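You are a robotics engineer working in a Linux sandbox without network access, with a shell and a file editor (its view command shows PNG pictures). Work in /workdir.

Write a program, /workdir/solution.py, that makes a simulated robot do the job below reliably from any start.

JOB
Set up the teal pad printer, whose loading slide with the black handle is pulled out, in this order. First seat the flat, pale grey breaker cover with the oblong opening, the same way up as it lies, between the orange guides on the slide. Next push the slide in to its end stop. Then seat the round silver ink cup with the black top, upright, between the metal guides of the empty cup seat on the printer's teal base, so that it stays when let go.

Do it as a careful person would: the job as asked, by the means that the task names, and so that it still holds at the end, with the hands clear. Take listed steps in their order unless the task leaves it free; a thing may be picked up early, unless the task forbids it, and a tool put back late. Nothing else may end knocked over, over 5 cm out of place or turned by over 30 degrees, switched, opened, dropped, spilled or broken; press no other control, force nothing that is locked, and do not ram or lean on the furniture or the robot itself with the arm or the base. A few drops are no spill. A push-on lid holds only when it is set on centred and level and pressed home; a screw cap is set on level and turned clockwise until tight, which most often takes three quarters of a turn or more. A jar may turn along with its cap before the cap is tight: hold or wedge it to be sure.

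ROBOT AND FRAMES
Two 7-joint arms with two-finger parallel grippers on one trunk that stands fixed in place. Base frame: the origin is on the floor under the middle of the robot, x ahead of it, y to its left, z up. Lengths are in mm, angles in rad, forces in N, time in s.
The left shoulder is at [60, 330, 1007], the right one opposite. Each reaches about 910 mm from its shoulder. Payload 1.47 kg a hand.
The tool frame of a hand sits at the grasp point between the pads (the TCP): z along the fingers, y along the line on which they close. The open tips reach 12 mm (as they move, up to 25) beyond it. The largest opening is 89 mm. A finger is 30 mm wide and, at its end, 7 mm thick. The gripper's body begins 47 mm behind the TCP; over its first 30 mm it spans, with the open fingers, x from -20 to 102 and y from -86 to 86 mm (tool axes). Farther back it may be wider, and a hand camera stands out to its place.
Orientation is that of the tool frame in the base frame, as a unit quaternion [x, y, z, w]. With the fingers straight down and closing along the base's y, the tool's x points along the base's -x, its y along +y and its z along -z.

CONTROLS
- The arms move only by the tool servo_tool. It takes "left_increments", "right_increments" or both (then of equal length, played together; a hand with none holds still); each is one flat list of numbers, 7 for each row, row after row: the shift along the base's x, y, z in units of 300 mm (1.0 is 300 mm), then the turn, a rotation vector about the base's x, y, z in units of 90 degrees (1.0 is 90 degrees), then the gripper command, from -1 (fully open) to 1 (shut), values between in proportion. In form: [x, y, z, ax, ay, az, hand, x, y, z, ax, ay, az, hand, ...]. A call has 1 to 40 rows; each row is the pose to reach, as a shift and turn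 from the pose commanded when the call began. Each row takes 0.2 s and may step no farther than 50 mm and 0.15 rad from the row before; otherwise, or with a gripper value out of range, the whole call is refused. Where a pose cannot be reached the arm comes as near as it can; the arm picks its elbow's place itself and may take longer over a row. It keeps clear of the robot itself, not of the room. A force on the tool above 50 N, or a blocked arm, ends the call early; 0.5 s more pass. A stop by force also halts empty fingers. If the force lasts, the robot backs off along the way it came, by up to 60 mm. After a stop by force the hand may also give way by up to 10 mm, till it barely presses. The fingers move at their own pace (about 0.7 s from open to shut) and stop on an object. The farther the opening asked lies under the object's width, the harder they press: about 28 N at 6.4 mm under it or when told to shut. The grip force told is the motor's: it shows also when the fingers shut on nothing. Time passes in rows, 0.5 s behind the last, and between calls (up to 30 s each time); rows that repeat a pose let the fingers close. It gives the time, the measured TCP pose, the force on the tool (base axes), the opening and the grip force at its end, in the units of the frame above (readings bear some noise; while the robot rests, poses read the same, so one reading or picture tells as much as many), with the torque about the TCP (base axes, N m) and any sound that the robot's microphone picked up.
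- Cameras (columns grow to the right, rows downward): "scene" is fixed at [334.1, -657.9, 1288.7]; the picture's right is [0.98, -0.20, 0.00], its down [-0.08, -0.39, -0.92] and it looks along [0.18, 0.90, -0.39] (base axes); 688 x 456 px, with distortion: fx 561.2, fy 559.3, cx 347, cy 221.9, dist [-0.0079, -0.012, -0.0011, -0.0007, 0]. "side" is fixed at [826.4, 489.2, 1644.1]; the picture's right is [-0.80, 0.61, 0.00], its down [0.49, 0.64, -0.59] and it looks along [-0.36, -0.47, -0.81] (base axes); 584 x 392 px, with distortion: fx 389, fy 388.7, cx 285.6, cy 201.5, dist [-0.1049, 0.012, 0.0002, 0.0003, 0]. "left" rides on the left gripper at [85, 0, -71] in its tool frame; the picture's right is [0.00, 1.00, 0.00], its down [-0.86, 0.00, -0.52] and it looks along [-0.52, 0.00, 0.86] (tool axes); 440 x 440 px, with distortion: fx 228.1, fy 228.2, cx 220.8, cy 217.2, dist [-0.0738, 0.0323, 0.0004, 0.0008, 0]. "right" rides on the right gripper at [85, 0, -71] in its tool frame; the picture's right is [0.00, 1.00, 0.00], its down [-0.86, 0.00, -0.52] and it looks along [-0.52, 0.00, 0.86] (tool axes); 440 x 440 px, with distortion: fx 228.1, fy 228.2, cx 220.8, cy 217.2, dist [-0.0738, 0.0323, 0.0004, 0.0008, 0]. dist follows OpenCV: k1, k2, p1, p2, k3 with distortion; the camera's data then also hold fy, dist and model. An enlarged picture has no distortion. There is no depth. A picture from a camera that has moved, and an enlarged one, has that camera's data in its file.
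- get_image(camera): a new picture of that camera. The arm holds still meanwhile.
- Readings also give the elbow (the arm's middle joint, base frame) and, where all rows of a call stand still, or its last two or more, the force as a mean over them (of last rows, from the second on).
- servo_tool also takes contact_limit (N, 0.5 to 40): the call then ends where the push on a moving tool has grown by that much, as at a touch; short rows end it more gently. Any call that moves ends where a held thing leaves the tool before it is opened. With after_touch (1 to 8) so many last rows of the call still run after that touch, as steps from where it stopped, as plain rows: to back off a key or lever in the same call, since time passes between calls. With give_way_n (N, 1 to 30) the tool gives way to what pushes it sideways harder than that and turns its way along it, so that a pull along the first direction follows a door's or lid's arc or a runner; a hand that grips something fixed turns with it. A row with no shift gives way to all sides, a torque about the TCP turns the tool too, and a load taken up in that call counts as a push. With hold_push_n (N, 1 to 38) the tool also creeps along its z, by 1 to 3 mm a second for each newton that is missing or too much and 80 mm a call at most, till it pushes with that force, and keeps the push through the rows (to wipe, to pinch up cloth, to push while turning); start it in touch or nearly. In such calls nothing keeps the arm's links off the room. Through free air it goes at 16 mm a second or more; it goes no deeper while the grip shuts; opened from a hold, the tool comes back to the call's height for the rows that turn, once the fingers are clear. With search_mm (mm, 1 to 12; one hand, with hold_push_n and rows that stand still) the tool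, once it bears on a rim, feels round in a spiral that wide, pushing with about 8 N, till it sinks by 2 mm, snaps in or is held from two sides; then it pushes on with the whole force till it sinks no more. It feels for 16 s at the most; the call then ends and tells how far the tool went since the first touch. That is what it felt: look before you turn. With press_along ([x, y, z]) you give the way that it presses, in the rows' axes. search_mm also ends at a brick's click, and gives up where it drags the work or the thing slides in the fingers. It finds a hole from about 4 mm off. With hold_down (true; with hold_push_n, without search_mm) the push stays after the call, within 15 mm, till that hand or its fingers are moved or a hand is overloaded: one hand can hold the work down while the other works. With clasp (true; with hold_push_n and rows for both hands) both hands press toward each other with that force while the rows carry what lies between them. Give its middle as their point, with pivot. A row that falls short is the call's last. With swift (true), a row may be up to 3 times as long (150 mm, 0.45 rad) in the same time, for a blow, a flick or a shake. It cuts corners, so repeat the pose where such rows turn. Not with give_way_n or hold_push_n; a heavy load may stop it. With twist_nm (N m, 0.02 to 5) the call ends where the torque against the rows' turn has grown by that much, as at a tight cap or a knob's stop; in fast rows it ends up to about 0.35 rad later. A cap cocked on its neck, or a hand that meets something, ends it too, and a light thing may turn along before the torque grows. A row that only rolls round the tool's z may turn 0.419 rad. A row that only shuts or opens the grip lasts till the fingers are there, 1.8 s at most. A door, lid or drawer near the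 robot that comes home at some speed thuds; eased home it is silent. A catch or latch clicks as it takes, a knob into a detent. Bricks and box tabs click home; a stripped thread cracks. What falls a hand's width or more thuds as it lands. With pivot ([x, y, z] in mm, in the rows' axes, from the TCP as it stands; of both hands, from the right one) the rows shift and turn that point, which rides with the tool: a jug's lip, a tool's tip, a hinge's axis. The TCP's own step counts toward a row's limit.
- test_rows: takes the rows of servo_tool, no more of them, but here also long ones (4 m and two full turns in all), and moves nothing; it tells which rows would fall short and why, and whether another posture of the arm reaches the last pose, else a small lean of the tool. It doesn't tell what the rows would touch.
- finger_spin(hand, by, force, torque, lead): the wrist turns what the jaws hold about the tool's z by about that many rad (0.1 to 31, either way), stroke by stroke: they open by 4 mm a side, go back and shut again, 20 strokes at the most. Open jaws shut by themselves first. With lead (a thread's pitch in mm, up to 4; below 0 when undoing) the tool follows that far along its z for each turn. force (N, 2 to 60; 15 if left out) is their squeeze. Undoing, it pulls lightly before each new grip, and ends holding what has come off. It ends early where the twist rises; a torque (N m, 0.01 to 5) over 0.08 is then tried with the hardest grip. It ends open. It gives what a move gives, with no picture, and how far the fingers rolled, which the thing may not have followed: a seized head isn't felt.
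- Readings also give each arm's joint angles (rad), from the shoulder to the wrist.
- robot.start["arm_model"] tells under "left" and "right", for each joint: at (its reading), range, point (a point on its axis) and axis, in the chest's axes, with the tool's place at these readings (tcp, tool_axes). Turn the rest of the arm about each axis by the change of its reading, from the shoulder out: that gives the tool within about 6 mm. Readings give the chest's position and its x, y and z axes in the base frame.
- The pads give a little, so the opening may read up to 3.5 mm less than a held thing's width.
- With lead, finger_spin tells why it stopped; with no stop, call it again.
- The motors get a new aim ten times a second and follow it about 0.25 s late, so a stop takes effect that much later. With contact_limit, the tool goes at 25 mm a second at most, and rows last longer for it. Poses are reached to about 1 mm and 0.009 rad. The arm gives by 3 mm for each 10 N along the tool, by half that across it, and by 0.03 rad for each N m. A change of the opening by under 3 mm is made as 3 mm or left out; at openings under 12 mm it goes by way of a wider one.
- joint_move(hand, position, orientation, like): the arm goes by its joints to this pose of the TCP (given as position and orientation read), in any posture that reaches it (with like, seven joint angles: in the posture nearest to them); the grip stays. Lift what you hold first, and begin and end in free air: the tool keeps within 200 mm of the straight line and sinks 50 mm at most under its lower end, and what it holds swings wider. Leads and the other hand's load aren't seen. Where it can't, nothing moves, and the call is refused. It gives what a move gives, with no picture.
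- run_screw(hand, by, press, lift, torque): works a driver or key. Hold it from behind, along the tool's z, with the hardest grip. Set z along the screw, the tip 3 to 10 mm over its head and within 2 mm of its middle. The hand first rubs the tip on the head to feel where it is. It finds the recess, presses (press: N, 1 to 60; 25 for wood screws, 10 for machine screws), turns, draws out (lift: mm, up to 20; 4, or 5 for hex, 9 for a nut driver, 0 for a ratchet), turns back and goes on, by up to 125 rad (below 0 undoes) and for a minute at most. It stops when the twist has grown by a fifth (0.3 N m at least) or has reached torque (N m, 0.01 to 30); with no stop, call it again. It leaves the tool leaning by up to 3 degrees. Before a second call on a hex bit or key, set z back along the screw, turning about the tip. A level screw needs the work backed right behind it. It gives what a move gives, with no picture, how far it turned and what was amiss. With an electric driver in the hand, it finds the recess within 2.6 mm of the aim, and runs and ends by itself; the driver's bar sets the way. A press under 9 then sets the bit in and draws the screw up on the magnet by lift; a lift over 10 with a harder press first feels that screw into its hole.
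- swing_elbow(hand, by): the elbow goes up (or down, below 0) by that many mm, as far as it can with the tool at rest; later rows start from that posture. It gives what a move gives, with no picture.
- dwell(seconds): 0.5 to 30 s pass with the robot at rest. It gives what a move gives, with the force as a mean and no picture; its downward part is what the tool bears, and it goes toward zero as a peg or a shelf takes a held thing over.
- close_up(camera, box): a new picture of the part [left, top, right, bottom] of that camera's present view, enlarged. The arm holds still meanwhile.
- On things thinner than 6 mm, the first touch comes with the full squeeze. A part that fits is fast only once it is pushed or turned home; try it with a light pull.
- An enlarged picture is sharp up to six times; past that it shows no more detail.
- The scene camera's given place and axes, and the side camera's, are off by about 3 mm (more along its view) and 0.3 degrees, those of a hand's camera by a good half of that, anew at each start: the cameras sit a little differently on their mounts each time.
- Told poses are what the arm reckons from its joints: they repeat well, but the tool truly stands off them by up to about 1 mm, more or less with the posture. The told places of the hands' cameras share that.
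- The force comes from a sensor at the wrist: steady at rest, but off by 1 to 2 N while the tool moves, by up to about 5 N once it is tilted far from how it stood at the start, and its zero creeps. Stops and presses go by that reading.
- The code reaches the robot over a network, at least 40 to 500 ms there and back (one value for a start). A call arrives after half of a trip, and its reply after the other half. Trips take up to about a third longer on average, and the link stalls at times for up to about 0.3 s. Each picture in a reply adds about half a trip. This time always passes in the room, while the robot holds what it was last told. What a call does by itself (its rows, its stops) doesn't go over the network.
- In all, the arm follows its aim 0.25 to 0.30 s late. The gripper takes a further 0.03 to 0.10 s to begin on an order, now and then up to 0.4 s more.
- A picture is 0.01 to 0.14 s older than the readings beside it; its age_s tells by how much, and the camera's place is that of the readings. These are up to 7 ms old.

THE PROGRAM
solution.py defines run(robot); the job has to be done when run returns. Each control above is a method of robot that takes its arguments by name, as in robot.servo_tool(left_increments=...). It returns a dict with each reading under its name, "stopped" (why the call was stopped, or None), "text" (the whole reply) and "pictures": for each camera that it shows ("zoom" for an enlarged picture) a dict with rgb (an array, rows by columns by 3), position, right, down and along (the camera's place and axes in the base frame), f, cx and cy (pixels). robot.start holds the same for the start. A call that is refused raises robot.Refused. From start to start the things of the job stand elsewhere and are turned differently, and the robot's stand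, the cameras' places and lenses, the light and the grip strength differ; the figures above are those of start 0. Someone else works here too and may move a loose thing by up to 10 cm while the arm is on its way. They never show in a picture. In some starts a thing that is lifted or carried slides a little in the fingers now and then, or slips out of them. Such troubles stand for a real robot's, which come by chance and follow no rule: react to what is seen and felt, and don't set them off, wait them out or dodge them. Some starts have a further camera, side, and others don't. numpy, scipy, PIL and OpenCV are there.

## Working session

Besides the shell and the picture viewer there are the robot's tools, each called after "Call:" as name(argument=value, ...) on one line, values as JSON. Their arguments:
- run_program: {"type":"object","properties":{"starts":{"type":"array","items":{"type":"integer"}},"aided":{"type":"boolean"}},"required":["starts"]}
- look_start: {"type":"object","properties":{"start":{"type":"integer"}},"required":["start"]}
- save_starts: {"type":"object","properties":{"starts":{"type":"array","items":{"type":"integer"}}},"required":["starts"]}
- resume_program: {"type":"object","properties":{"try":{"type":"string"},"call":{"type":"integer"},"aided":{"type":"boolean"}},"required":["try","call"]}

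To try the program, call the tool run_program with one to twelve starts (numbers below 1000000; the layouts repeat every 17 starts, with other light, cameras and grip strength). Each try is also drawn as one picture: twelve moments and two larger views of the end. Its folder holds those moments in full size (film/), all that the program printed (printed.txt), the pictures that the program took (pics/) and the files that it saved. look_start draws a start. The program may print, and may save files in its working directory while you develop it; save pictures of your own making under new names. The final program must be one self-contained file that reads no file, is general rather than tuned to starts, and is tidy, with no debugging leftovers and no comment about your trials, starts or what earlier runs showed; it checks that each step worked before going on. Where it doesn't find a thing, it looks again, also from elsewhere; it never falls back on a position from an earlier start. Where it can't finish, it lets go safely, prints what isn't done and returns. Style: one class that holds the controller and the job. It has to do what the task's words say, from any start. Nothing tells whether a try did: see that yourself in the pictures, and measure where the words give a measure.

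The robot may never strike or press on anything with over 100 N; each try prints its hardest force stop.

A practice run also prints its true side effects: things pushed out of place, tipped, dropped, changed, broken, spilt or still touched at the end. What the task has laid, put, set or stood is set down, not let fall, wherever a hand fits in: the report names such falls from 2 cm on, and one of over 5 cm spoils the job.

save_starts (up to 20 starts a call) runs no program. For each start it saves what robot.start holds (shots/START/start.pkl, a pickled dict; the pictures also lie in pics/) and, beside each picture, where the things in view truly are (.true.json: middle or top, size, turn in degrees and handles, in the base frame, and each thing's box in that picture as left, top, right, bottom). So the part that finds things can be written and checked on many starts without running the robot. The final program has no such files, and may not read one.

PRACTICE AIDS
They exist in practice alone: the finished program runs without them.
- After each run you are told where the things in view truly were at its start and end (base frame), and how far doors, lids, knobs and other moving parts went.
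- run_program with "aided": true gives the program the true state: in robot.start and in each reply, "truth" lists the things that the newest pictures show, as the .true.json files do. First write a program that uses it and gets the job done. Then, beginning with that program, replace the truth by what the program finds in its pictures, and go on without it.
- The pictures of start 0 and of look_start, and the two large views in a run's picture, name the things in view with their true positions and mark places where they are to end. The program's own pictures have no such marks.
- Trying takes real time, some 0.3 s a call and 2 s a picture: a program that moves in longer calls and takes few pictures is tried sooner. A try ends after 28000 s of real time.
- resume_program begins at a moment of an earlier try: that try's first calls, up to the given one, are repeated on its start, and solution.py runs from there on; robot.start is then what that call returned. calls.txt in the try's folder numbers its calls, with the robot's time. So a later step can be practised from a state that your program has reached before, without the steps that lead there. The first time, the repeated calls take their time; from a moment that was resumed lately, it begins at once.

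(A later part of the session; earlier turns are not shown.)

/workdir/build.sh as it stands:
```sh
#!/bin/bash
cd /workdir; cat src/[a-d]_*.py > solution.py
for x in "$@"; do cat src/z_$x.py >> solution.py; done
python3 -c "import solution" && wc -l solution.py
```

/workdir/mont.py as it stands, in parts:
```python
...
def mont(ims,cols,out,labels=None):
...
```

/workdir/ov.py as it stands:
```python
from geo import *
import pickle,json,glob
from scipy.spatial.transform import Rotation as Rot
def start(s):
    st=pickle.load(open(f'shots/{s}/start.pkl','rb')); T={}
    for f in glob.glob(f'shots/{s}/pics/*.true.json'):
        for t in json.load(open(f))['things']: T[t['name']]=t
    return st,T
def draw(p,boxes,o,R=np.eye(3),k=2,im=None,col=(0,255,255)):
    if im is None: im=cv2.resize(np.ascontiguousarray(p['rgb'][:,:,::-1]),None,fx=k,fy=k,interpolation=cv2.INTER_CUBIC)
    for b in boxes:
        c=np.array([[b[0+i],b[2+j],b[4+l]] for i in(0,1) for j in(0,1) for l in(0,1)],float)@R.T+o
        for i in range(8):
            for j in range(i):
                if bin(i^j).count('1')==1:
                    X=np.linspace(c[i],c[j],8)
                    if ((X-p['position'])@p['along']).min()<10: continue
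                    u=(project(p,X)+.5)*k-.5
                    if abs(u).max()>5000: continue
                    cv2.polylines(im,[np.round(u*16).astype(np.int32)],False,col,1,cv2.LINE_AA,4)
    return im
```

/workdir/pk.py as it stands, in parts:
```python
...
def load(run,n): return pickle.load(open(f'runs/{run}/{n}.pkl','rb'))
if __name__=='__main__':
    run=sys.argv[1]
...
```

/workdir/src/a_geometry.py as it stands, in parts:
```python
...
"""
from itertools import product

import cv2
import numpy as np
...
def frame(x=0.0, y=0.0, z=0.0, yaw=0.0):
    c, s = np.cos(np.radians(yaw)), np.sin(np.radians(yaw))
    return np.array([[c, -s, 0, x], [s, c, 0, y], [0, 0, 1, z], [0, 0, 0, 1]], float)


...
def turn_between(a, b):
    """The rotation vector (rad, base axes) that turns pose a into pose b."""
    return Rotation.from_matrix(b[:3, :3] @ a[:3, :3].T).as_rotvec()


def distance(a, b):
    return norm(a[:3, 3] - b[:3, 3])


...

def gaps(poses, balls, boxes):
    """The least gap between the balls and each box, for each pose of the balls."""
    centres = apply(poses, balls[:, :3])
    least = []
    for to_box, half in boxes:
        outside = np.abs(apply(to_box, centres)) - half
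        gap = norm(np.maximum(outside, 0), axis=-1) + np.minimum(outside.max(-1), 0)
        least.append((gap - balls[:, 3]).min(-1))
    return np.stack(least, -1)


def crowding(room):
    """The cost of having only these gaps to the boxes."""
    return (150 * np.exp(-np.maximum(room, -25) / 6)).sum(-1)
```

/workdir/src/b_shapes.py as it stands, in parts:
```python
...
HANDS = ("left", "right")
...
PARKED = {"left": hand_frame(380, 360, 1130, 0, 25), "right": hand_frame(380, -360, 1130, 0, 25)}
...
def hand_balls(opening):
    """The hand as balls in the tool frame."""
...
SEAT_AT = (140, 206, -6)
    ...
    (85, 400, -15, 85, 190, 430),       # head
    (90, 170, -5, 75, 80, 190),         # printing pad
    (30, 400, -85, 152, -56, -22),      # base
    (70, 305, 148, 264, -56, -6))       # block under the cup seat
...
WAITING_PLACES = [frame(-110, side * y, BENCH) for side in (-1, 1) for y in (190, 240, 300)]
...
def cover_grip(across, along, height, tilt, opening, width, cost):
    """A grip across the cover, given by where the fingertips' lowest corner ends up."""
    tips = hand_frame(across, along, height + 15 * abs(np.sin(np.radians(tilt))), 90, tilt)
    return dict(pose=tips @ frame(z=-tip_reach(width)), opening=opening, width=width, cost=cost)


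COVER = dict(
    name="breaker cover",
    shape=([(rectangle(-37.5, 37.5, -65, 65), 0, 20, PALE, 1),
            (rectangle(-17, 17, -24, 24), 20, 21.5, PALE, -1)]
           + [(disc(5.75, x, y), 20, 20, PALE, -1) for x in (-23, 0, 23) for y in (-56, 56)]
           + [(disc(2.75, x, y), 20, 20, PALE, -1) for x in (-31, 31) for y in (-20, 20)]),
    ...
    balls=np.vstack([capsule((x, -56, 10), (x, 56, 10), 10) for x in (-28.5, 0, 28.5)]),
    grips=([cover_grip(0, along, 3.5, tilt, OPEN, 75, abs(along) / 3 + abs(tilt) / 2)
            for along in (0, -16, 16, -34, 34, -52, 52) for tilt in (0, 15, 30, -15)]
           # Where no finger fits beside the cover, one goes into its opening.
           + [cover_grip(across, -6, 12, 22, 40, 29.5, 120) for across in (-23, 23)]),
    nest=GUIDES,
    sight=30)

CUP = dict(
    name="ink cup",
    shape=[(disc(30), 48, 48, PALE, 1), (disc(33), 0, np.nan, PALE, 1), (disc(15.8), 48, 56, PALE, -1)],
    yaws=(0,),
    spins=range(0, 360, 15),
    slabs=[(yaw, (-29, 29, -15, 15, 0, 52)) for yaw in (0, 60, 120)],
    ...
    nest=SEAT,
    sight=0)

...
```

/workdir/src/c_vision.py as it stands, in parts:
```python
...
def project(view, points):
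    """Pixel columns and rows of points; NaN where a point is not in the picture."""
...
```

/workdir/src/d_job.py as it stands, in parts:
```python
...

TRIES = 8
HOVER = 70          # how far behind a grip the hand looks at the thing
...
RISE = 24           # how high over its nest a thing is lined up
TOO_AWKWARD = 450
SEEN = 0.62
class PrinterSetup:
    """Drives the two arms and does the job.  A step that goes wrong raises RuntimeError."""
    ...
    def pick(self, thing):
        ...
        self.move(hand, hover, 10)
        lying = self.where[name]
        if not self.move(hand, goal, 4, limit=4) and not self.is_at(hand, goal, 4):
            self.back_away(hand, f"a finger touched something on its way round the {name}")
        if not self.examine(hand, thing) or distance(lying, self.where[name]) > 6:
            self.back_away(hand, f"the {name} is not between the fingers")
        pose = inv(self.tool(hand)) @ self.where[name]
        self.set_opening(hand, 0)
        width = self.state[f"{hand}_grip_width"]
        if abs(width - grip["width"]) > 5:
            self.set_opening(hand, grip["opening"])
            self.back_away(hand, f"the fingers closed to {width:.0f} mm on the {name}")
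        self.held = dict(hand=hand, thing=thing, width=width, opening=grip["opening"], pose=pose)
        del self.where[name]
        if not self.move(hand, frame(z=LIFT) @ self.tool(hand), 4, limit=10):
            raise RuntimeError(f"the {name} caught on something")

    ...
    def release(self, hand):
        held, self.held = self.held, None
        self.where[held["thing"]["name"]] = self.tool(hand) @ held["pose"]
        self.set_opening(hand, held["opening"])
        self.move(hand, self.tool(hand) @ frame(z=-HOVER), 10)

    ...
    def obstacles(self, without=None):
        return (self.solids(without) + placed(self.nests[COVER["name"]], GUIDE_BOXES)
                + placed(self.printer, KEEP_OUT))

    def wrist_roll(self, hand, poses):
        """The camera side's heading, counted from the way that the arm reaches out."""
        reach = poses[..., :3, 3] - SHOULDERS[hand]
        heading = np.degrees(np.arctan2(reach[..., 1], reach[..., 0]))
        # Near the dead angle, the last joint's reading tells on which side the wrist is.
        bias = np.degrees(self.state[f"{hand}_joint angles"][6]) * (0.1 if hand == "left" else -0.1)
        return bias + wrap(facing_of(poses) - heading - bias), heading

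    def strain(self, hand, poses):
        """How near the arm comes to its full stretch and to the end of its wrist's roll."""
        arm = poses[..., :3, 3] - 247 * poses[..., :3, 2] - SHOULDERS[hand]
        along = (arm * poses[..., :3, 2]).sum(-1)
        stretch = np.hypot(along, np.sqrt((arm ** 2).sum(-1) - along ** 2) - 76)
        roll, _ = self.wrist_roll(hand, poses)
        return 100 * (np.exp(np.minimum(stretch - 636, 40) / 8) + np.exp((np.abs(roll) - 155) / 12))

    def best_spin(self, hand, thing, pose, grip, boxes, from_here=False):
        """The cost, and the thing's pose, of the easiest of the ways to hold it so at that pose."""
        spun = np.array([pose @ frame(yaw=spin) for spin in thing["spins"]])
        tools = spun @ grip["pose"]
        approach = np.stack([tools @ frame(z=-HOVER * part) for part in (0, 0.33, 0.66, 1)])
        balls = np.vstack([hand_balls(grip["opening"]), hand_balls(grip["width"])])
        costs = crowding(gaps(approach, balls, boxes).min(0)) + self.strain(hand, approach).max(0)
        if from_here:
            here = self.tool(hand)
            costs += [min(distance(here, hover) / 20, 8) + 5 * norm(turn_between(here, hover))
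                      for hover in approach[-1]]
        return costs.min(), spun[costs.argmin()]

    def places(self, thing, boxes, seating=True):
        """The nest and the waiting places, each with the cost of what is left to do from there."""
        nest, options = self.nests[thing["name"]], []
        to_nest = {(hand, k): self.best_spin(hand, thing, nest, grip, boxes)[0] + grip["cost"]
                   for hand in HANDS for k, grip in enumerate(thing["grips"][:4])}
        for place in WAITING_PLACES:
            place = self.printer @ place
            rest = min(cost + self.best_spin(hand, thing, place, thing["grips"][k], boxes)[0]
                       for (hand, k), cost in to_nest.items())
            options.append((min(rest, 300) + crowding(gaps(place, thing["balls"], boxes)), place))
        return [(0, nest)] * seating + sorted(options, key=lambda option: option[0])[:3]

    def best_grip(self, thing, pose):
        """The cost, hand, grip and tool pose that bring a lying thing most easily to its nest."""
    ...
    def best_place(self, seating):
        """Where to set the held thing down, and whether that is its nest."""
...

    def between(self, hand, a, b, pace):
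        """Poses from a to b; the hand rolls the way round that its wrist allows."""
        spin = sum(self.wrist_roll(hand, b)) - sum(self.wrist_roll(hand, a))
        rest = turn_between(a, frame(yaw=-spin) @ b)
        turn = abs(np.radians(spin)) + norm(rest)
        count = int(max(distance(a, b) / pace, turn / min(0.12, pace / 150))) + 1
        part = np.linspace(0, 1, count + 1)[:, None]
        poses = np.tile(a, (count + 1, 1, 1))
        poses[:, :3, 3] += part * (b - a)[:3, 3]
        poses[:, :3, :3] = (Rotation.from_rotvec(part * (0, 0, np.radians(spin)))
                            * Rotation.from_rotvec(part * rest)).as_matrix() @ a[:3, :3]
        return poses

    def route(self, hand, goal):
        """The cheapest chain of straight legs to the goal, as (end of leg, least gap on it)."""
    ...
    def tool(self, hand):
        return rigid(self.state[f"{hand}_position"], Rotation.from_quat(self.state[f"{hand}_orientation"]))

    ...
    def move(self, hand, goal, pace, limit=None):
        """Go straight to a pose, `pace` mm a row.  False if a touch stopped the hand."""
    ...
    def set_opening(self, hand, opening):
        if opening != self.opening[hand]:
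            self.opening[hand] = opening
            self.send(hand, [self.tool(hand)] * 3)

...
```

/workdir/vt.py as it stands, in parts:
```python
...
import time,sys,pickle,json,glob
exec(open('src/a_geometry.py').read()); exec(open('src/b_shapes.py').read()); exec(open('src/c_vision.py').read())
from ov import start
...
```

View /workdir/runs/008_start0/film.png

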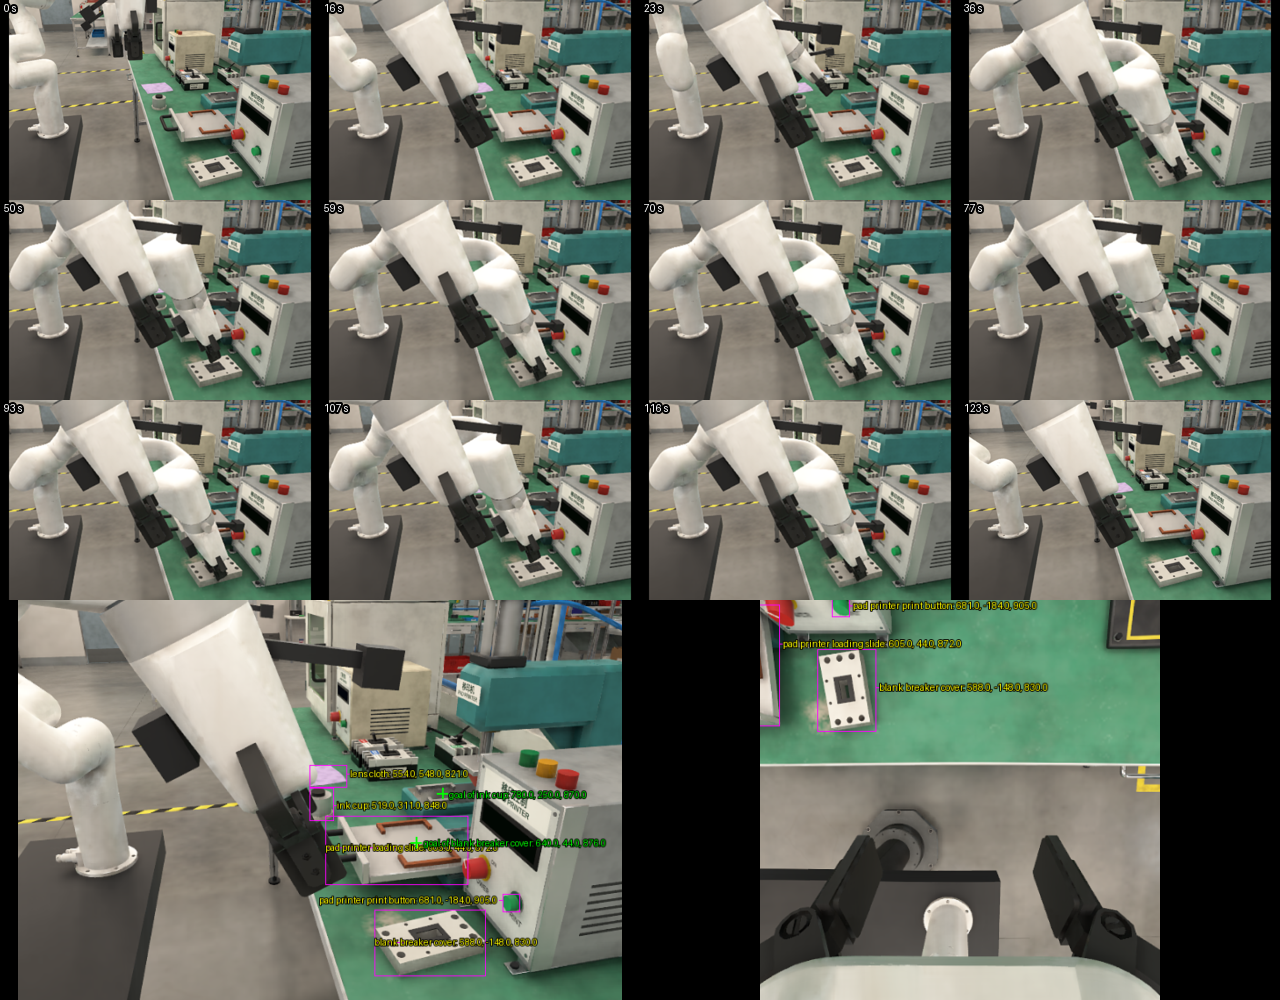

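```bash
cd /workdir; python3 - <<'E'
import re
s=open('src/b_shapes.py').read()
s=s.replace('cover_grip(across, -6, 12, 22, 40, 29.5, 120)','cover_grip(across, 6, 12, 22, 40, 29.5, 150)')
open('src/b_shapes.py','w').write(s)
s=open('src/d_job.py').read()
s=s.replace('''        costs = crowding(gaps(approach, balls, boxes).min(0)) + self''','''        costs = crowding(gaps(approach, balls, rising_over(pose, boxes)).min(0)) + self''')
s=s.replace('''min(rest, 300) + crowding(gaps(place, thing["balls"], boxes)), place))''','''REGRIP + min(rest, 300) + crowding(gaps(place, thing["balls"], rising_over(place, boxes))),
                            place))''')
s=s.replace('TOO_AWKWARD = 450','REGRIP = 25         # the cost of setting a thing down on the way\nTOO_AWKWARD = 250')
open('src/d_job.py','w').write(s)
s=open('src/a_geometry.py').read()
s=s.replace('''def gaps(poses''','''def rising_over(pose, boxes):
    """The boxes that are in the way at this pose, leaving out what a thing rests on there."""
    return [(to_box, half) for to_box, half in boxes if inv(to_box)[2, 3] + half[2] > pose[2, 3] + 4]


def gaps(poses''')
open('src/a_geometry.py','w').write(s)
E
cat > plan_t.py <<'E'
import sys,time,importlib
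from ov import start
import solution as S
from solution import *
class R:
    Refused=KeyError
def mk(s):
    st,T=start(s); r=R(); r.start=st; j=PrinterSetup(r)
    j.printer=frame(*T['pad printer fixture']['top']); j.nests={COVER['name']:j.printer,CUP['name']:j.printer@frame(*SEAT_AT)}
    c=T['blank breaker cover']; j.where={COVER['name']:frame(*c['centre'][:2],820,c['yaw']),CUP['name']:frame(*T['ink cup']['centre'][:2],820)}
    for h in HANDS: put(j,h,PARKED[h]); j.state[h+'_joint angles']=[0]*7
    return j
def put(j,h,p): j.state[h+'_position']=p[:3,3]; j.state[h+'_orientation']=Rotation.from_matrix(p[:3,:3]).as_quat()
def sim(j,thing):
    for k in range(3):
        cost,h,g,goal=j.best_grip(thing,j.where[thing['name']])
        j.state[h+'_grip_width']=g['opening']; j.route(h,goal@frame(z=-70))
        j.held=dict(hand=h,thing=thing,width=g['width'],opening=g['opening'],pose=inv(goal)@j.where.pop(thing['name'])); put(j,h,frame(z=12)@goal); j.state[h+'_grip_width']=g['width']
        t,n=j.best_place(True); e=frame(z=24 if n else 12)@t@inv(j.held['pose']); j.route(h,e); j.held=None; j.where[thing['name']]=t; put(j,h,PARKED[h])
        if n: break
if __name__=='__main__':
  for s in map(int,sys.argv[1:]):
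    print('-----',s); j=mk(s); sim(j,COVER)
    j.nests[COVER['name']]=j.where[COVER['name']]=j.printer@frame(130); sim(j,CUP)
E
./build.sh dev; python3 plan_t.py 0 1 2 3 4 5 6 7 8 9 10 11 12 13 14 15 16 | sed 's/  */ /g' | grep -v "^route" | cut -c1-200
```

```text
934 solution.py
----- 0
grip 113 right ( -0.0 -8.8 26.2 | f 90.0 t 30.0) ( 579.3 -149.2 846.2 | f 8.0 t 30.0) 0.7s
place ( 530.0 -146.0 820.0 | 180.0 0.0 0.0) False 0.1s
grip 77 right ( -0.0 -4.6 24.4 | f 90.0 t 15.0) ( 530.0 -150.6 844.4 | f 90.0 t 15.0) 0.7s
place ( 640.0 44.0 876.0 | 180.0 0.0 0.0) True 0.2s
grip 9 left ( 0.0 0.0 38.0 | f -0.0 t 30.0) ( 519.0 311.0 858.0 | f -0.0 t 30.0) 2.0s
place ( 780.0 250.0 870.0 | 0.0 0.0 0.0) True 1.4s
----- 1
grip 168 right ( -0.0 0.0 21.1 | f 90.0 t 0.0) ( 636.0 -225.0 841.1 | f 73.0 t 0.0) 0.6s
place ( 580.0 -206.0 820.0 | 0.0 0.0 0.0) False 0.2s
grip 144 left ( -0.0 -8.8 26.2 | f 90.0 t 30.0) ( 580.0 -197.2 846.2 | f -90.0 t 30.0) 0.8s
place ( 690.0 94.0 876.0 | 0.0 0.0 0.0) True 0.2s
grip 10 left ( 0.0 0.0 38.0 | f -0.0 t 30.0) ( 574.0 378.0 858.0 | f -0.0 t 30.0) 1.7s
place ( 830.0 300.0 870.0 | 0.0 0.0 0.0) True 1.3s
----- 2
grip 77 right ( -0.0 -4.6 24.4 | f 90.0 t 15.0) ( 572.9 -303.6 844.4 | f -76.0 t 15.0) 0.7s
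place ( 640.0 -6.0 876.0 | 180.0 0.0 0.0) True 0.2s
grip 9 left ( 0.0 0.0 38.0 | f -0.0 t 30.0) ( 483.0 -82.0 858.0 | f -0.0 t 30.0) 2.5s
place ( 780.0 200.0 870.0 | 0.0 0.0 0.0) True 1.2s
----- 3
grip 116 right ( -0.0 -38.6 24.4 | f 90.0 t 15.0) ( 510.3 -113.4 844.4 | f 32.0 t 15.0) 0.7s
place ( 530.0 -146.0 820.0 | 180.0 0.0 0.0) False 0.2s
grip 77 right ( -0.0 -4.6 24.4 | f 90.0 t 15.0) ( 530.0 -150.6 844.4 | f 90.0 t 15.0) 0.9s
place ( 640.0 44.0 876.0 | 180.0 0.0 0.0) True 0.2s
grip 9 left ( 0.0 0.0 38.0 | f -0.0 t 30.0) ( 493.0 371.0 858.0 | f -0.0 t 30.0) 2.2s
place ( 780.0 250.0 870.0 | 0.0 0.0 0.0) True 1.3s
----- 4
grip 174 right ( -0.0 -4.6 24.4 | f 90.0 t 15.0) ( 615.0 -105.4 844.4 | f 49.0 t 15.0) 0.7s
place ( 580.0 -146.0 820.0 | 0.0 0.0 0.0) False 0.2s
grip 143 left ( -0.0 -4.6 24.4 | f 90.0 t 15.0) ( 580.0 -141.4 844.4 | f -90.0 t 15.0) 1.1s
place ( 690.0 94.0 876.0 | 0.0 0.0 0.0) True 0.2s
grip 10 left ( 0.0 0.0 38.0 | f -0.0 t 30.0) ( 539.0 353.0 858.0 | f -0.0 t 30.0) 2.0s
place ( 830.0 300.0 870.0 | 0.0 0.0 0.0) True 1.3s
----- 5
grip 76 right ( -0.0 -4.6 24.4 | f 90.0 t 15.0) ( 540.8 -310.5 844.4 | f -87.0 t 15.0) 0.8s
place ( 640.0 44.0 876.0 | 0.0 0.0 0.0) True 0.2s
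grip 9 left ( 0.0 0.0 38.0 | f -0.0 t 30.0) ( 508.0 177.0 858.0 | f -0.0 t 30.0) 2.1s
place ( 780.0 250.0 870.0 | 0.0 0.0 0.0) True 1.3s
----- 6
grip 70 right ( -0.0 -4.6 24.4 | f 90.0 t 15.0) ( 544.7 -187.5 844.4 | f -19.0 t 15.0) 0.9s
place ( 640.0 45.0 876.0 | 180.0 0.0 0.0) True 0.1s
grip 9 left ( 0.0 0.0 38.0 | f -0.0 t 30.0) ( 552.0 392.0 858.0 | f -0.0 t 30.0) 1.7s
place ( 780.0 251.0 870.0 | 0.0 0.0 0.0) True 1.2s
----- 7
grip 70 right ( -0.0 -4.6 24.4 | f 90.0 t 15.0) ( 543.3 -179.7 844.4 | f 36.0 t 15.0) 0.8s
place ( 640.0 -6.0 876.0 | 180.0 0.0 0.0) True 0.2s
grip 9 left ( 0.0 0.0 38.0 | f -0.0 t 30.0) ( 486.0 224.0 858.0 | f -0.0 t 30.0) 1.9s
place ( 780.0 200.0 870.0 | 0.0 0.0 0.0) True 1.3s
----- 8
grip 108 right ( -0.0 -4.6 24.4 | f 90.0 t 15.0) ( 561.7 -132.5 844.4 | f 86.0 t 15.0) 0.9s
place ( 640.0 -6.0 876.0 | 0.0 0.0 0.0) True 0.2s
grip 9 left ( 0.0 0.0 38.0 | f -0.0 t 30.0) ( 575.0 229.0 858.0 | f -0.0 t 30.0) 2.0s
place ( 780.0 200.0 870.0 | 0.0 0.0 0.0) True 1.5s
----- 9
grip 74 right ( -0.0 -4.6 24.4 | f 90.0 t 15.0) ( 584.9 -233.1 844.4 | f 63.0 t 15.0) 0.8s
place ( 640.0 44.0 876.0 | 180.0 0.0 0.0) True 0.2s
grip 9 left ( 0.0 0.0 38.0 | f -0.0 t 30.0) ( 490.0 369.0 858.0 | f -0.0 t 30.0) 2.2s
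place ( 780.0 250.0 870.0 | 0.0 0.0 0.0) True 1.4s
----- 10
grip 95 right ( -0.0 -4.6 24.4 | f 90.0 t 15.0) ( 537.3 -215.6 844.4 | f 35.0 t 15.0) 0.7s
place ( 640.0 94.0 876.0 | 180.0 0.0 0.0) True 0.2s
grip 9 left ( 0.0 0.0 38.0 | f -0.0 t 30.0) ( 555.0 360.0 858.0 | f -0.0 t 30.0) 1.9s
place ( 780.0 300.0 870.0 | 0.0 0.0 0.0) True 1.5s
----- 11
grip 166 left ( 23.0 -3.1 40.2 | f 90.0 t 22.0) ( 566.8 -178.1 860.2 | f -27.0 t 22.0) 0.7s
place ( 640.0 -6.0 876.0 | 180.0 0.0 0.0) True 0.2s
grip 9 left ( 0.0 0.0 38.0 | f -0.0 t 30.0) ( 485.0 272.0 858.0 | f -0.0 t 30.0) 2.2s
place ( 780.0 200.0 870.0 | 0.0 0.0 0.0) True 1.5s
----- 12
grip 72 right ( -0.0 -4.6 24.4 | f 90.0 t 15.0) ( 577.8 -265.9 844.4 | f 24.0 t 15.0) 0.7s
place ( 640.0 44.0 876.0 | 0.0 0.0 0.0) True 0.2s
grip 9 left ( 0.0 0.0 38.0 | f -0.0 t 30.0) ( 491.0 161.0 858.0 | f -0.0 t 30.0) 2.4s
place ( 780.0 250.0 870.0 | 0.0 0.0 0.0) True 1.4s
----- 13
grip 95 right ( -0.0 -4.6 24.4 | f 90.0 t 15.0) ( 569.1 -276.7 844.4 | f -31.0 t 15.0) 0.8s
place ( 640.0 94.0 876.0 | 0.0 0.0 0.0) True 0.2s
grip 9 left ( 0.0 0.0 38.0 | f -0.0 t 30.0) ( 507.0 446.0 858.0 | f -0.0 t 30.0) 1.8s
place ( 780.0 300.0 870.0 | 0.0 0.0 0.0) True 1.5s
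----- 14
grip 93 right ( -0.0 -4.6 24.4 | f 90.0 t 15.0) ( 578.6 -265.0 844.4 | f -13.0 t 15.0) 0.7s
place ( 640.0 94.0 876.0 | 0.0 0.0 0.0) True 0.2s
grip 10 left ( 0.0 0.0 38.0 | f -0.0 t 30.0) ( 607.0 380.0 858.0 | f -0.0 t 30.0) 1.9s
place ( 780.0 300.0 870.0 | 0.0 0.0 0.0) True 1.3s
----- 15
grip 95 right ( -0.0 -4.6 24.4 | f 90.0 t 15.0) ( 550.1 -271.6 844.4 | f -32.0 t 15.0) 0.8s
place ( 640.0 94.0 876.0 | 0.0 0.0 0.0) True 0.2s
grip 9 left ( 0.0 0.0 38.0 | f -0.0 t 30.0) ( 492.0 466.0 858.0 | f -0.0 t 30.0) 1.9s
place ( 780.0 300.0 870.0 | 0.0 0.0 0.0) True 1.5s
----- 16
grip 72 right ( -0.0 -4.6 24.4 | f 90.0 t 15.0) ( 561.7 -268.9 844.4 | f 59.0 t 15.0) 0.6s
place ( 640.0 -6.0 876.0 | 180.0 0.0 0.0) True 0.2s
grip 9 left ( 0.0 0.0 38.0 | f -0.0 t 30.0) ( 499.0 205.0 858.0 | f -0.0 t 30.0) 2.2s
place ( 780.0 200.0 870.0 | 0.0 0.0 0.0) True 1.5s
```

```bash
cd /workdir; cat > t.py <<'E'
from ov import *
ims=[]
B=[(85,400,-15,85,190,290),(90,170,-5,75,80,190)]
for s,cam in((0,'scene'),(1,'scene'),(2,'scene'),(4,'scene'),(6,'scene'),(9,'scene'),(12,'scene'),(13,'scene')):
    st,T=start(s); p=st['pictures'][cam]; o=np.array(T['pad printer fixture']['top'])
    im=draw(p,B,o,k=4); u=(project(p,o+(130,35,130))*4).astype(int)
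    im=cv2.copyMakeBorder(im,400,400,400,400,0); ims.append(im[u[1]+170:u[1]+630,u[0]+190:u[0]+610])
mont(ims,4,'v/a.png')
E
python3 t.py
```

```text
(no output)
```

View /workdir/v/a.png

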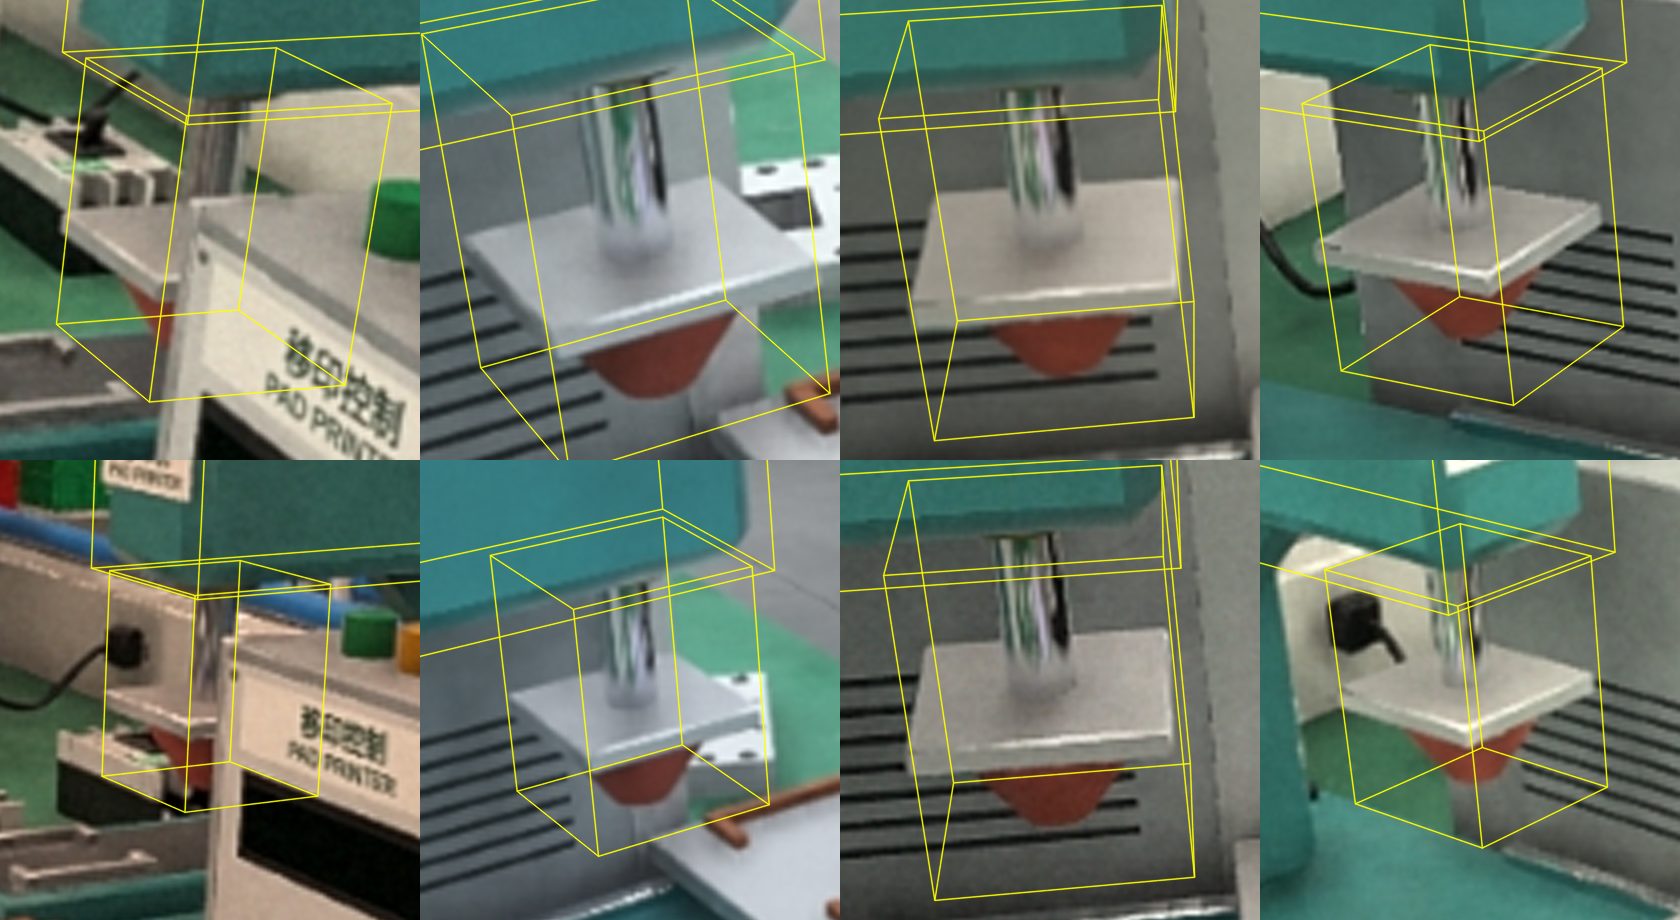

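```bash
cd /workdir; python3 - <<'E'
s=open('src/b_shapes.py').read()
s=s.replace('''    (90, 170, -5, 75, 80, 190),         # printing pad
''','''    (90, 170, -4, 76, 119, 130),        # pad holder
    (102, 158, 8, 64, 80, 190),         # printing pad and its rod
''')
s=s.replace('29.5, 150)','29.5, 300)')
s=s.replace('''    sight=30)''','''    sight=30,
    retreat=28)''').replace('''    sight=0)''','''    sight=0,
    retreat=62)''')
open('src/b_shapes.py','w').write(s)
s=open('src/d_job.py').read()
i=s.index('    def best_spin'); j=s.index('    def between')
s=s[:i]+'''    def best_spin(self, hand, thing, pose, grip, boxes, taking=False, from_here=False):
        """The cost and the thing's pose for the easiest way to take it, or to leave it, there."""
        spun = np.array([pose @ frame(yaw=spin) for spin in thing["spins"]])
        way, opening = (HOVER, grip["opening"]) if taking else (thing["retreat"], grip["width"] + SLACKEN)
        approach = np.stack([spun @ grip["pose"] @ frame(z=-back) for back in np.linspace(0, way, 4)])
        balls = np.vstack([hand_balls(opening), hand_balls(grip["width"])])
        costs = crowding(gaps(approach, balls, rising_over(pose, boxes)).min(0)) + self.strain(hand, approach).max(0)
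        if from_here:
            here = self.tool(hand)
            costs += [min(distance(here, hover) / 20, 8) + 3 * norm(turn_between(here, hover))
                      for hover in approach[-1]]
        return costs.min(), spun[costs.argmin()]

    def places(self, thing, boxes, seating=True):
        """The nest and the best waiting places, each with the cost of what is left to do from there."""
        nest, options = self.nests[thing["name"]], []
        last_legs = sorted(((self.best_spin(hand, thing, nest, grip, boxes)[0] + grip["cost"], hand, grip)
                            for hand in HANDS for grip in thing["grips"]), key=first)[:6]
        for place in WAITING_PLACES:
            place = self.printer @ place
            rest = min(cost + self.best_spin(hand, thing, place, grip, boxes, taking=True)[0]
                       for cost, hand, grip in last_legs)
            rest = REGRIP + min(rest, 300) + crowding(gaps(place, thing["balls"], rising_over(place, boxes)))
            options.append((rest, place))
        return [(0, nest)] * seating + sorted(options, key=first)[:3]

    def best_grip(self, thing, pose):
        """The cost, hand, grip and tool pose that bring a lying thing most easily to its nest."""
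        boxes, options = self.obstacles(without=thing), []
        places = self.places(thing, boxes)
        for hand, grip in product(HANDS, thing["grips"]):
            cost, spun = self.best_spin(hand, thing, pose, grip, boxes, taking=True, from_here=True)
            if cost < TOO_AWKWARD:
                cost += min(rest + self.best_spin(hand, thing, place, grip, boxes)[0] for rest, place in places)
                options.append((cost + grip["cost"], hand, grip, spun @ grip["pose"]))
        if not options:
            raise RuntimeError(f"no hand fits round the {thing['name']}")
        return min(options, key=first)

    def best_place(self, seating):
        """Where to set the held thing down, and whether that is its nest."""
        hand, thing = self.held["hand"], self.held["thing"]
        boxes, grip = self.obstacles(without=thing), dict(self.held, pose=inv(self.held["pose"]))
        options = [(rest, *self.best_spin(hand, thing, place, grip, boxes, from_here=True))
                   for rest, place in self.places(thing, boxes, seating)]
        rest, _, target = min(options, key=lambda option: option[0] + option[1])
        return target, rest == 0

'''+s[j:]
s=s.replace('''        self.set_opening(hand, held["opening"])
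        self.move(hand, self.tool(hand) @ frame(z=-HOVER), 10)''','''        self.set_opening(hand, held["width"] + SLACKEN)
        self.move(hand, self.tool(hand) @ frame(z=-held["thing"]["retreat"]), 6)''')
s=s.replace('width=width, opening=grip["opening"], pose=pose','width=width, pose=pose')
s=s.replace('''REGRIP = 25 ''','''SLACKEN = 10        # how far the fingers open to let go
REGRIP = 25 ''')
s=s.replace('''TRIES = 8''','''first = itemgetter(0)

TRIES = 8''')
open('src/d_job.py','w').write(s)
s=open('src/a_geometry.py').read()
s=s.replace('from itertools import product\n','from itertools import product\nfrom operator import itemgetter\n')
open('src/a_geometry.py','w').write(s)
E
./build.sh dev; python3 plan_t.py 0 1 2 3 4 5 7 8 10 11 | sed 's/  */ /g' | cut -c1-250 | grep -v "^place.*870"
```

```text
938 solution.py
----- 0
grip 89 left ( -0.0 -8.8 26.2 | f 90.0 t 30.0) ( 579.3 -149.2 846.2 | f 8.0 t 30.0) 0.9s
route left [('( 544.6 -154.1 906.9 | f 8.0 t 30.0)', 17)] 0.1s
place ( 530.0 -196.0 820.0 | 0.0 0.0 0.0) False 0.3s
route left [('( 530.0 -187.2 858.2 | f -90.0 t 30.0)', 15)] 0.7s
grip 50 right ( -0.0 -4.6 24.4 | f 90.0 t 15.0) ( 530.0 -200.6 844.4 | f 90.0 t 15.0) 1.0s
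route right [('( 530.0 -218.7 912.0 | f 90.0 t 15.0)', 58)] 0.0s
place ( 640.0 44.0 876.0 | 0.0 0.0 0.0) True 0.2s
route right [('( 530.0 -130.6 949.4 | f 90.0 t 15.0)', 22), ('( 580.0 39.4 949.4 | f 90.0 t 15.0)', 25), ('( 640.0 39.4 924.4 | f 90.0 t 15.0)', 15)] 1.8s
grip 9 left ( 0.0 0.0 38.0 | f -0.0 t 30.0) ( 519.0 311.0 858.0 | f -0.0 t 30.0) 1.9s
route left [('( 484.0 311.0 918.6 | f -0.0 t 30.0)', 39)] 0.0s
route left [('( 640.0 250.0 932.0 | f -0.0 t 30.0)', 22), ('( 780.0 250.0 932.0 | f -0.0 t 30.0)', 24)] 0.4s
----- 1
grip 115 right ( -0.0 0.0 21.1 | f 90.0 t 0.0) ( 636.0 -225.0 841.1 | f 73.0 t 0.0) 0.7s
route right [('( 636.0 -225.0 911.1 | f 73.0 t 0.0)', 55)] 0.0s
place ( 580.0 -206.0 820.0 | 0.0 0.0 0.0) False 0.2s
route right [('( 580.0 -206.0 853.1 | f 90.0 t 0.0)', 22)] 0.1s
grip 90 left ( -0.0 -8.8 26.2 | f 90.0 t 30.0) ( 580.0 -197.2 846.2 | f -90.0 t 30.0) 1.0s
route left [('( 580.0 -162.2 906.9 | f -90.0 t 30.0)', 48)] 0.0s
place ( 690.0 94.0 876.0 | 0.0 0.0 0.0) True 0.2s
route left [('( 580.0 -127.2 926.2 | f -90.0 t 30.0)', 22), ('( 630.0 102.8 976.2 | f -90.0 t 30.0)', 19), ('( 690.0 102.8 926.2 | f -90.0 t 30.0)', 12)] 1.9s
grip 10 left ( 0.0 0.0 38.0 | f -0.0 t 30.0) ( 574.0 378.0 858.0 | f -0.0 t 30.0) 1.5s
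route left [('( 539.0 378.0 918.6 | f -0.0 t 30.0)', 39)] 0.0s
route left [('( 690.0 300.0 932.0 | f -0.0 t 30.0)', 22), ('( 830.0 300.0 932.0 | f -0.0 t 30.0)', 24)] 0.4s
----- 2
grip 52 right ( -0.0 -4.6 24.4 | f 90.0 t 15.0) ( 575.1 -312.4 844.4 | f 104.0 t 15.0) 0.7s
route right [('( 579.5 -330.0 912.0 | f 104.0 t 15.0)', 46)] 0.0s
place ( 640.0 -6.0 876.0 | 0.0 0.0 0.0) True 0.2s
route right [('( 575.1 -242.4 924.4 | f 90.0 t 15.0)', 22), ('( 580.0 -10.6 974.4 | f 90.0 t 15.0)', 23), ('( 640.0 -10.6 924.4 | f 90.0 t 15.0)', 15)] 1.6s
grip 9 left ( 0.0 0.0 38.0 | f -0.0 t 30.0) ( 483.0 -82.0 858.0 | f -0.0 t 30.0) 1.6s
route left [('( 448.0 -82.0 918.6 | f -0.0 t 30.0)', 38)] 0.0s
route left [('( 483.0 -12.0 870.0 | f -0.0 t 30.0)', 22), ('( 640.0 200.0 932.0 | f -0.0 t 30.0)', 22), ('( 780.0 200.0 932.0 | f -0.0 t 30.0)', 24)] 0.7s
----- 3
grip 92 right ( -0.0 -38.6 24.4 | f 90.0 t 15.0) ( 510.3 -113.4 844.4 | f 32.0 t 15.0) 0.7s
route right [('( 494.9 -123.0 912.0 | f 32.0 t 15.0)', 47)] 0.0s
place ( 530.0 -146.0 820.0 | 180.0 0.0 0.0) False 0.2s
route right [('( 510.3 -183.4 856.4 | f 32.0 t 15.0)', 12), ('( 530.0 -184.6 856.4 | f 90.0 t 15.0)', 22)] 0.6s
grip 51 right ( -0.0 -4.6 24.4 | f 90.0 t 15.0) ( 530.0 -150.6 844.4 | f 90.0 t 15.0) 0.8s
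route right [('( 530.0 -168.7 912.0 | f 90.0 t 15.0)', 58)] 0.0s
place ( 640.0 44.0 876.0 | 180.0 0.0 0.0) True 0.2s
route right [('( 530.0 -150.6 924.4 | f 90.0 t 15.0)', 22), ('( 530.0 -80.6 974.4 | f 90.0 t 15.0)', 25), ('( 640.0 39.4 924.4 | f 90.0 t 15.0)', 15)] 1.5s
grip 9 left ( 0.0 0.0 38.0 | f -0.0 t 30.0) ( 493.0 371.0 858.0 | f -0.0 t 30.0) 1.6s
route left [('( 458.0 371.0 918.6 | f -0.0 t 30.0)', 39)] 0.0s
route left [('( 640.0 250.0 932.0 | f -0.0 t 30.0)', 22), ('( 780.0 250.0 932.0 | f -0.0 t 30.0)', 24)] 0.4s
----- 4
grip 122 right ( -0.0 -4.6 24.4 | f 90.0 t 15.0) ( 615.0 -105.4 844.4 | f 49.0 t 15.0) 0.7s
route right [('( 603.1 -119.1 912.0 | f 49.0 t 15.0)', 58)] 0.0s
place ( 580.0 -146.0 820.0 | 0.0 0.0 0.0) False 0.2s
route right [('( 580.0 -150.6 856.4 | f 90.0 t 15.0)', 22)] 0.1s
grip 90 left ( -0.0 -8.8 26.2 | f 90.0 t 30.0) ( 580.0 -137.2 846.2 | f -90.0 t 30.0) 0.9s
route left [('( 580.0 -102.2 906.9 | f -90.0 t 30.0)', 31)] 0.0s
place ( 690.0 94.0 876.0 | 0.0 0.0 0.0) True 0.2s
route left [('( 580.0 -67.2 951.2 | f -90.0 t 30.0)', 22), ('( 630.0 102.8 951.2 | f -90.0 t 30.0)', 25), ('( 690.0 102.8 926.2 | f -90.0 t 30.0)', 12)] 1.4s
grip 10 left ( 0.0 0.0 38.0 | f -0.0 t 30.0) ( 539.0 353.0 858.0 | f -0.0 t 30.0) 1.8s
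route left [('( 504.0 353.0 918.6 | f -0.0 t 30.0)', 39)] 0.1s
route left [('( 690.0 300.0 932.0 | f -0.0 t 30.0)', 22), ('( 830.0 300.0 932.0 | f -0.0 t 30.0)', 24)] 0.4s
----- 5
grip 51 right ( -0.0 -4.6 24.4 | f 90.0 t 15.0) ( 540.8 -310.5 844.4 | f -87.0 t 15.0) 0.9s
route right [('( 539.8 -292.4 912.0 | f -87.0 t 15.0)', 58)] 0.1s
place ( 640.0 44.0 876.0 | 0.0 0.0 0.0) True 0.2s
route right [('( 580.0 39.4 974.4 | f 90.0 t 15.0)', 15), ('( 640.0 39.4 924.4 | f 90.0 t 15.0)', 15)] 2.0s
grip 9 left ( 0.0 0.0 38.0 | f -0.0 t 30.0) ( 508.0 177.0 858.0 | f -0.0 t 30.0) 2.1s
route left [('( 473.0 177.0 918.6 | f -0.0 t 30.0)', 39)] 0.0s
route left [('( 640.0 250.0 932.0 | f -0.0 t 30.0)', 22), ('( 780.0 250.0 932.0 | f -0.0 t 30.0)', 24)] 0.5s
----- 7
grip 48 right ( -0.0 -4.6 24.4 | f 90.0 t 15.0) ( 543.3 -179.7 844.4 | f 36.0 t 15.0) 1.1s
route right [('( 528.7 -190.3 912.0 | f 36.0 t 15.0)', 48)] 0.0s
place ( 640.0 -6.0 876.0 | 180.0 0.0 0.0) True 0.2s
route right [('( 543.3 -179.7 949.4 | f 36.0 t 15.0)', 22), ('( 580.0 -10.6 949.4 | f 90.0 t 15.0)', 25), ('( 640.0 -10.6 924.4 | f 90.0 t 15.0)', 15)] 1.4s
grip 9 left ( 0.0 0.0 38.0 | f -0.0 t 30.0) ( 486.0 224.0 858.0 | f -0.0 t 30.0) 1.7s
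route left [('( 451.0 224.0 918.6 | f -0.0 t 30.0)', 39)] 0.0s
route left [('( 640.0 200.0 932.0 | f -0.0 t 30.0)', 22), ('( 780.0 200.0 932.0 | f -0.0 t 30.0)', 24)] 0.4s
----- 8
grip 84 right ( -0.0 -4.6 24.4 | f 90.0 t 15.0) ( 561.7 -132.5 844.4 | f 86.0 t 15.0) 0.9s
route right [('( 560.4 -150.6 912.0 | f 86.0 t 15.0)', 38)] 0.0s
place ( 640.0 -6.0 876.0 | 0.0 0.0 0.0) True 0.3s
route right [('( 561.7 -202.5 856.4 | f 86.0 t 15.0)', 11), ('( 561.7 -202.5 924.4 | f 86.0 t 15.0)', 22), ('( 561.7 -62.5 974.4 | f 86.0 t 15.0)', 16), ('( 640.0 -10.6 924.4 | f 90.0 t 15.0)', 15)] 2.1s
grip 9 left ( 0.0 0.0 38.0 | f -0.0 t 30.0) ( 575.0 229.0 858.0 | f -0.0 t 30.0) 2.1s
route left [('( 540.0 229.0 918.6 | f -0.0 t 30.0)', 39)] 0.0s
route left [('( 640.0 200.0 932.0 | f -0.0 t 30.0)', 22), ('( 780.0 200.0 932.0 | f -0.0 t 30.0)', 24)] 0.4s
----- 10
grip 59 right ( -0.0 -4.6 24.4 | f 90.0 t 15.0) ( 537.3 -215.6 844.4 | f 35.0 t 15.0) 0.8s
route right [('( 522.4 -226.0 912.0 | f 35.0 t 15.0)', 58)] 0.0s
place ( 640.0 94.0 876.0 | 180.0 0.0 0.0) True 0.2s
route right [('( 537.3 -145.6 924.4 | f 35.0 t 15.0)', 22), ('( 580.0 89.4 974.4 | f 90.0 t 15.0)', 26), ('( 640.0 89.4 924.4 | f 90.0 t 15.0)', 15)] 1.4s
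grip 9 left ( 0.0 0.0 38.0 | f -0.0 t 30.0) ( 555.0 360.0 858.0 | f -0.0 t 30.0) 1.6s
route left [('( 520.0 360.0 918.6 | f -0.0 t 30.0)', 39)] 0.0s
route left [('( 640.0 300.0 932.0 | f -0.0 t 30.0)', 22), ('( 780.0 300.0 932.0 | f -0.0 t 30.0)', 24)] 0.4s
----- 11
grip 158 right ( -0.0 -16.0 21.1 | f 90.0 t 0.0) ( 594.3 -166.3 841.1 | f 153.0 t 0.0) 0.6s
route right [('( 594.3 -166.3 911.1 | f 153.0 t 0.0)', 28)] 0.1s
place ( 530.0 -246.0 820.0 | 180.0 0.0 0.0) False 0.2s
route right [('( 530.0 -262.0 853.1 | f 90.0 t 0.0)', 18)] 0.7s
grip 50 right ( -0.0 -4.6 24.4 | f 90.0 t 15.0) ( 530.0 -250.6 844.4 | f 90.0 t 15.0) 0.8s
route right [('( 530.0 -268.7 912.0 | f 90.0 t 15.0)', 58)] 0.0s
place ( 640.0 -6.0 876.0 | 180.0 0.0 0.0) True 0.2s
route right [('( 530.0 -180.6 949.4 | f 90.0 t 15.0)', 22), ('( 580.0 -10.6 949.4 | f 90.0 t 15.0)', 25), ('( 640.0 -10.6 924.4 | f 90.0 t 15.0)', 15)] 1.7s
grip 9 left ( 0.0 0.0 38.0 | f -0.0 t 30.0) ( 485.0 272.0 858.0 | f -0.0 t 30.0) 1.7s
route left [('( 450.0 272.0 918.6 | f -0.0 t 30.0)', 39)] 0.0s
route left [('( 640.0 200.0 932.0 | f -0.0 t 30.0)', 22), ('( 780.0 200.0 932.0 | f -0.0 t 30.0)', 24)] 0.4s
```

```bash
cd /workdir; sed -i 's/abs(along) \/ 3 + abs(tilt) \/ 2/abs(along) \/ 3 + tilt ** 2 \/ 25/' src/b_shapes.py; ./build.sh dev
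```

```text
938 solution.py
```

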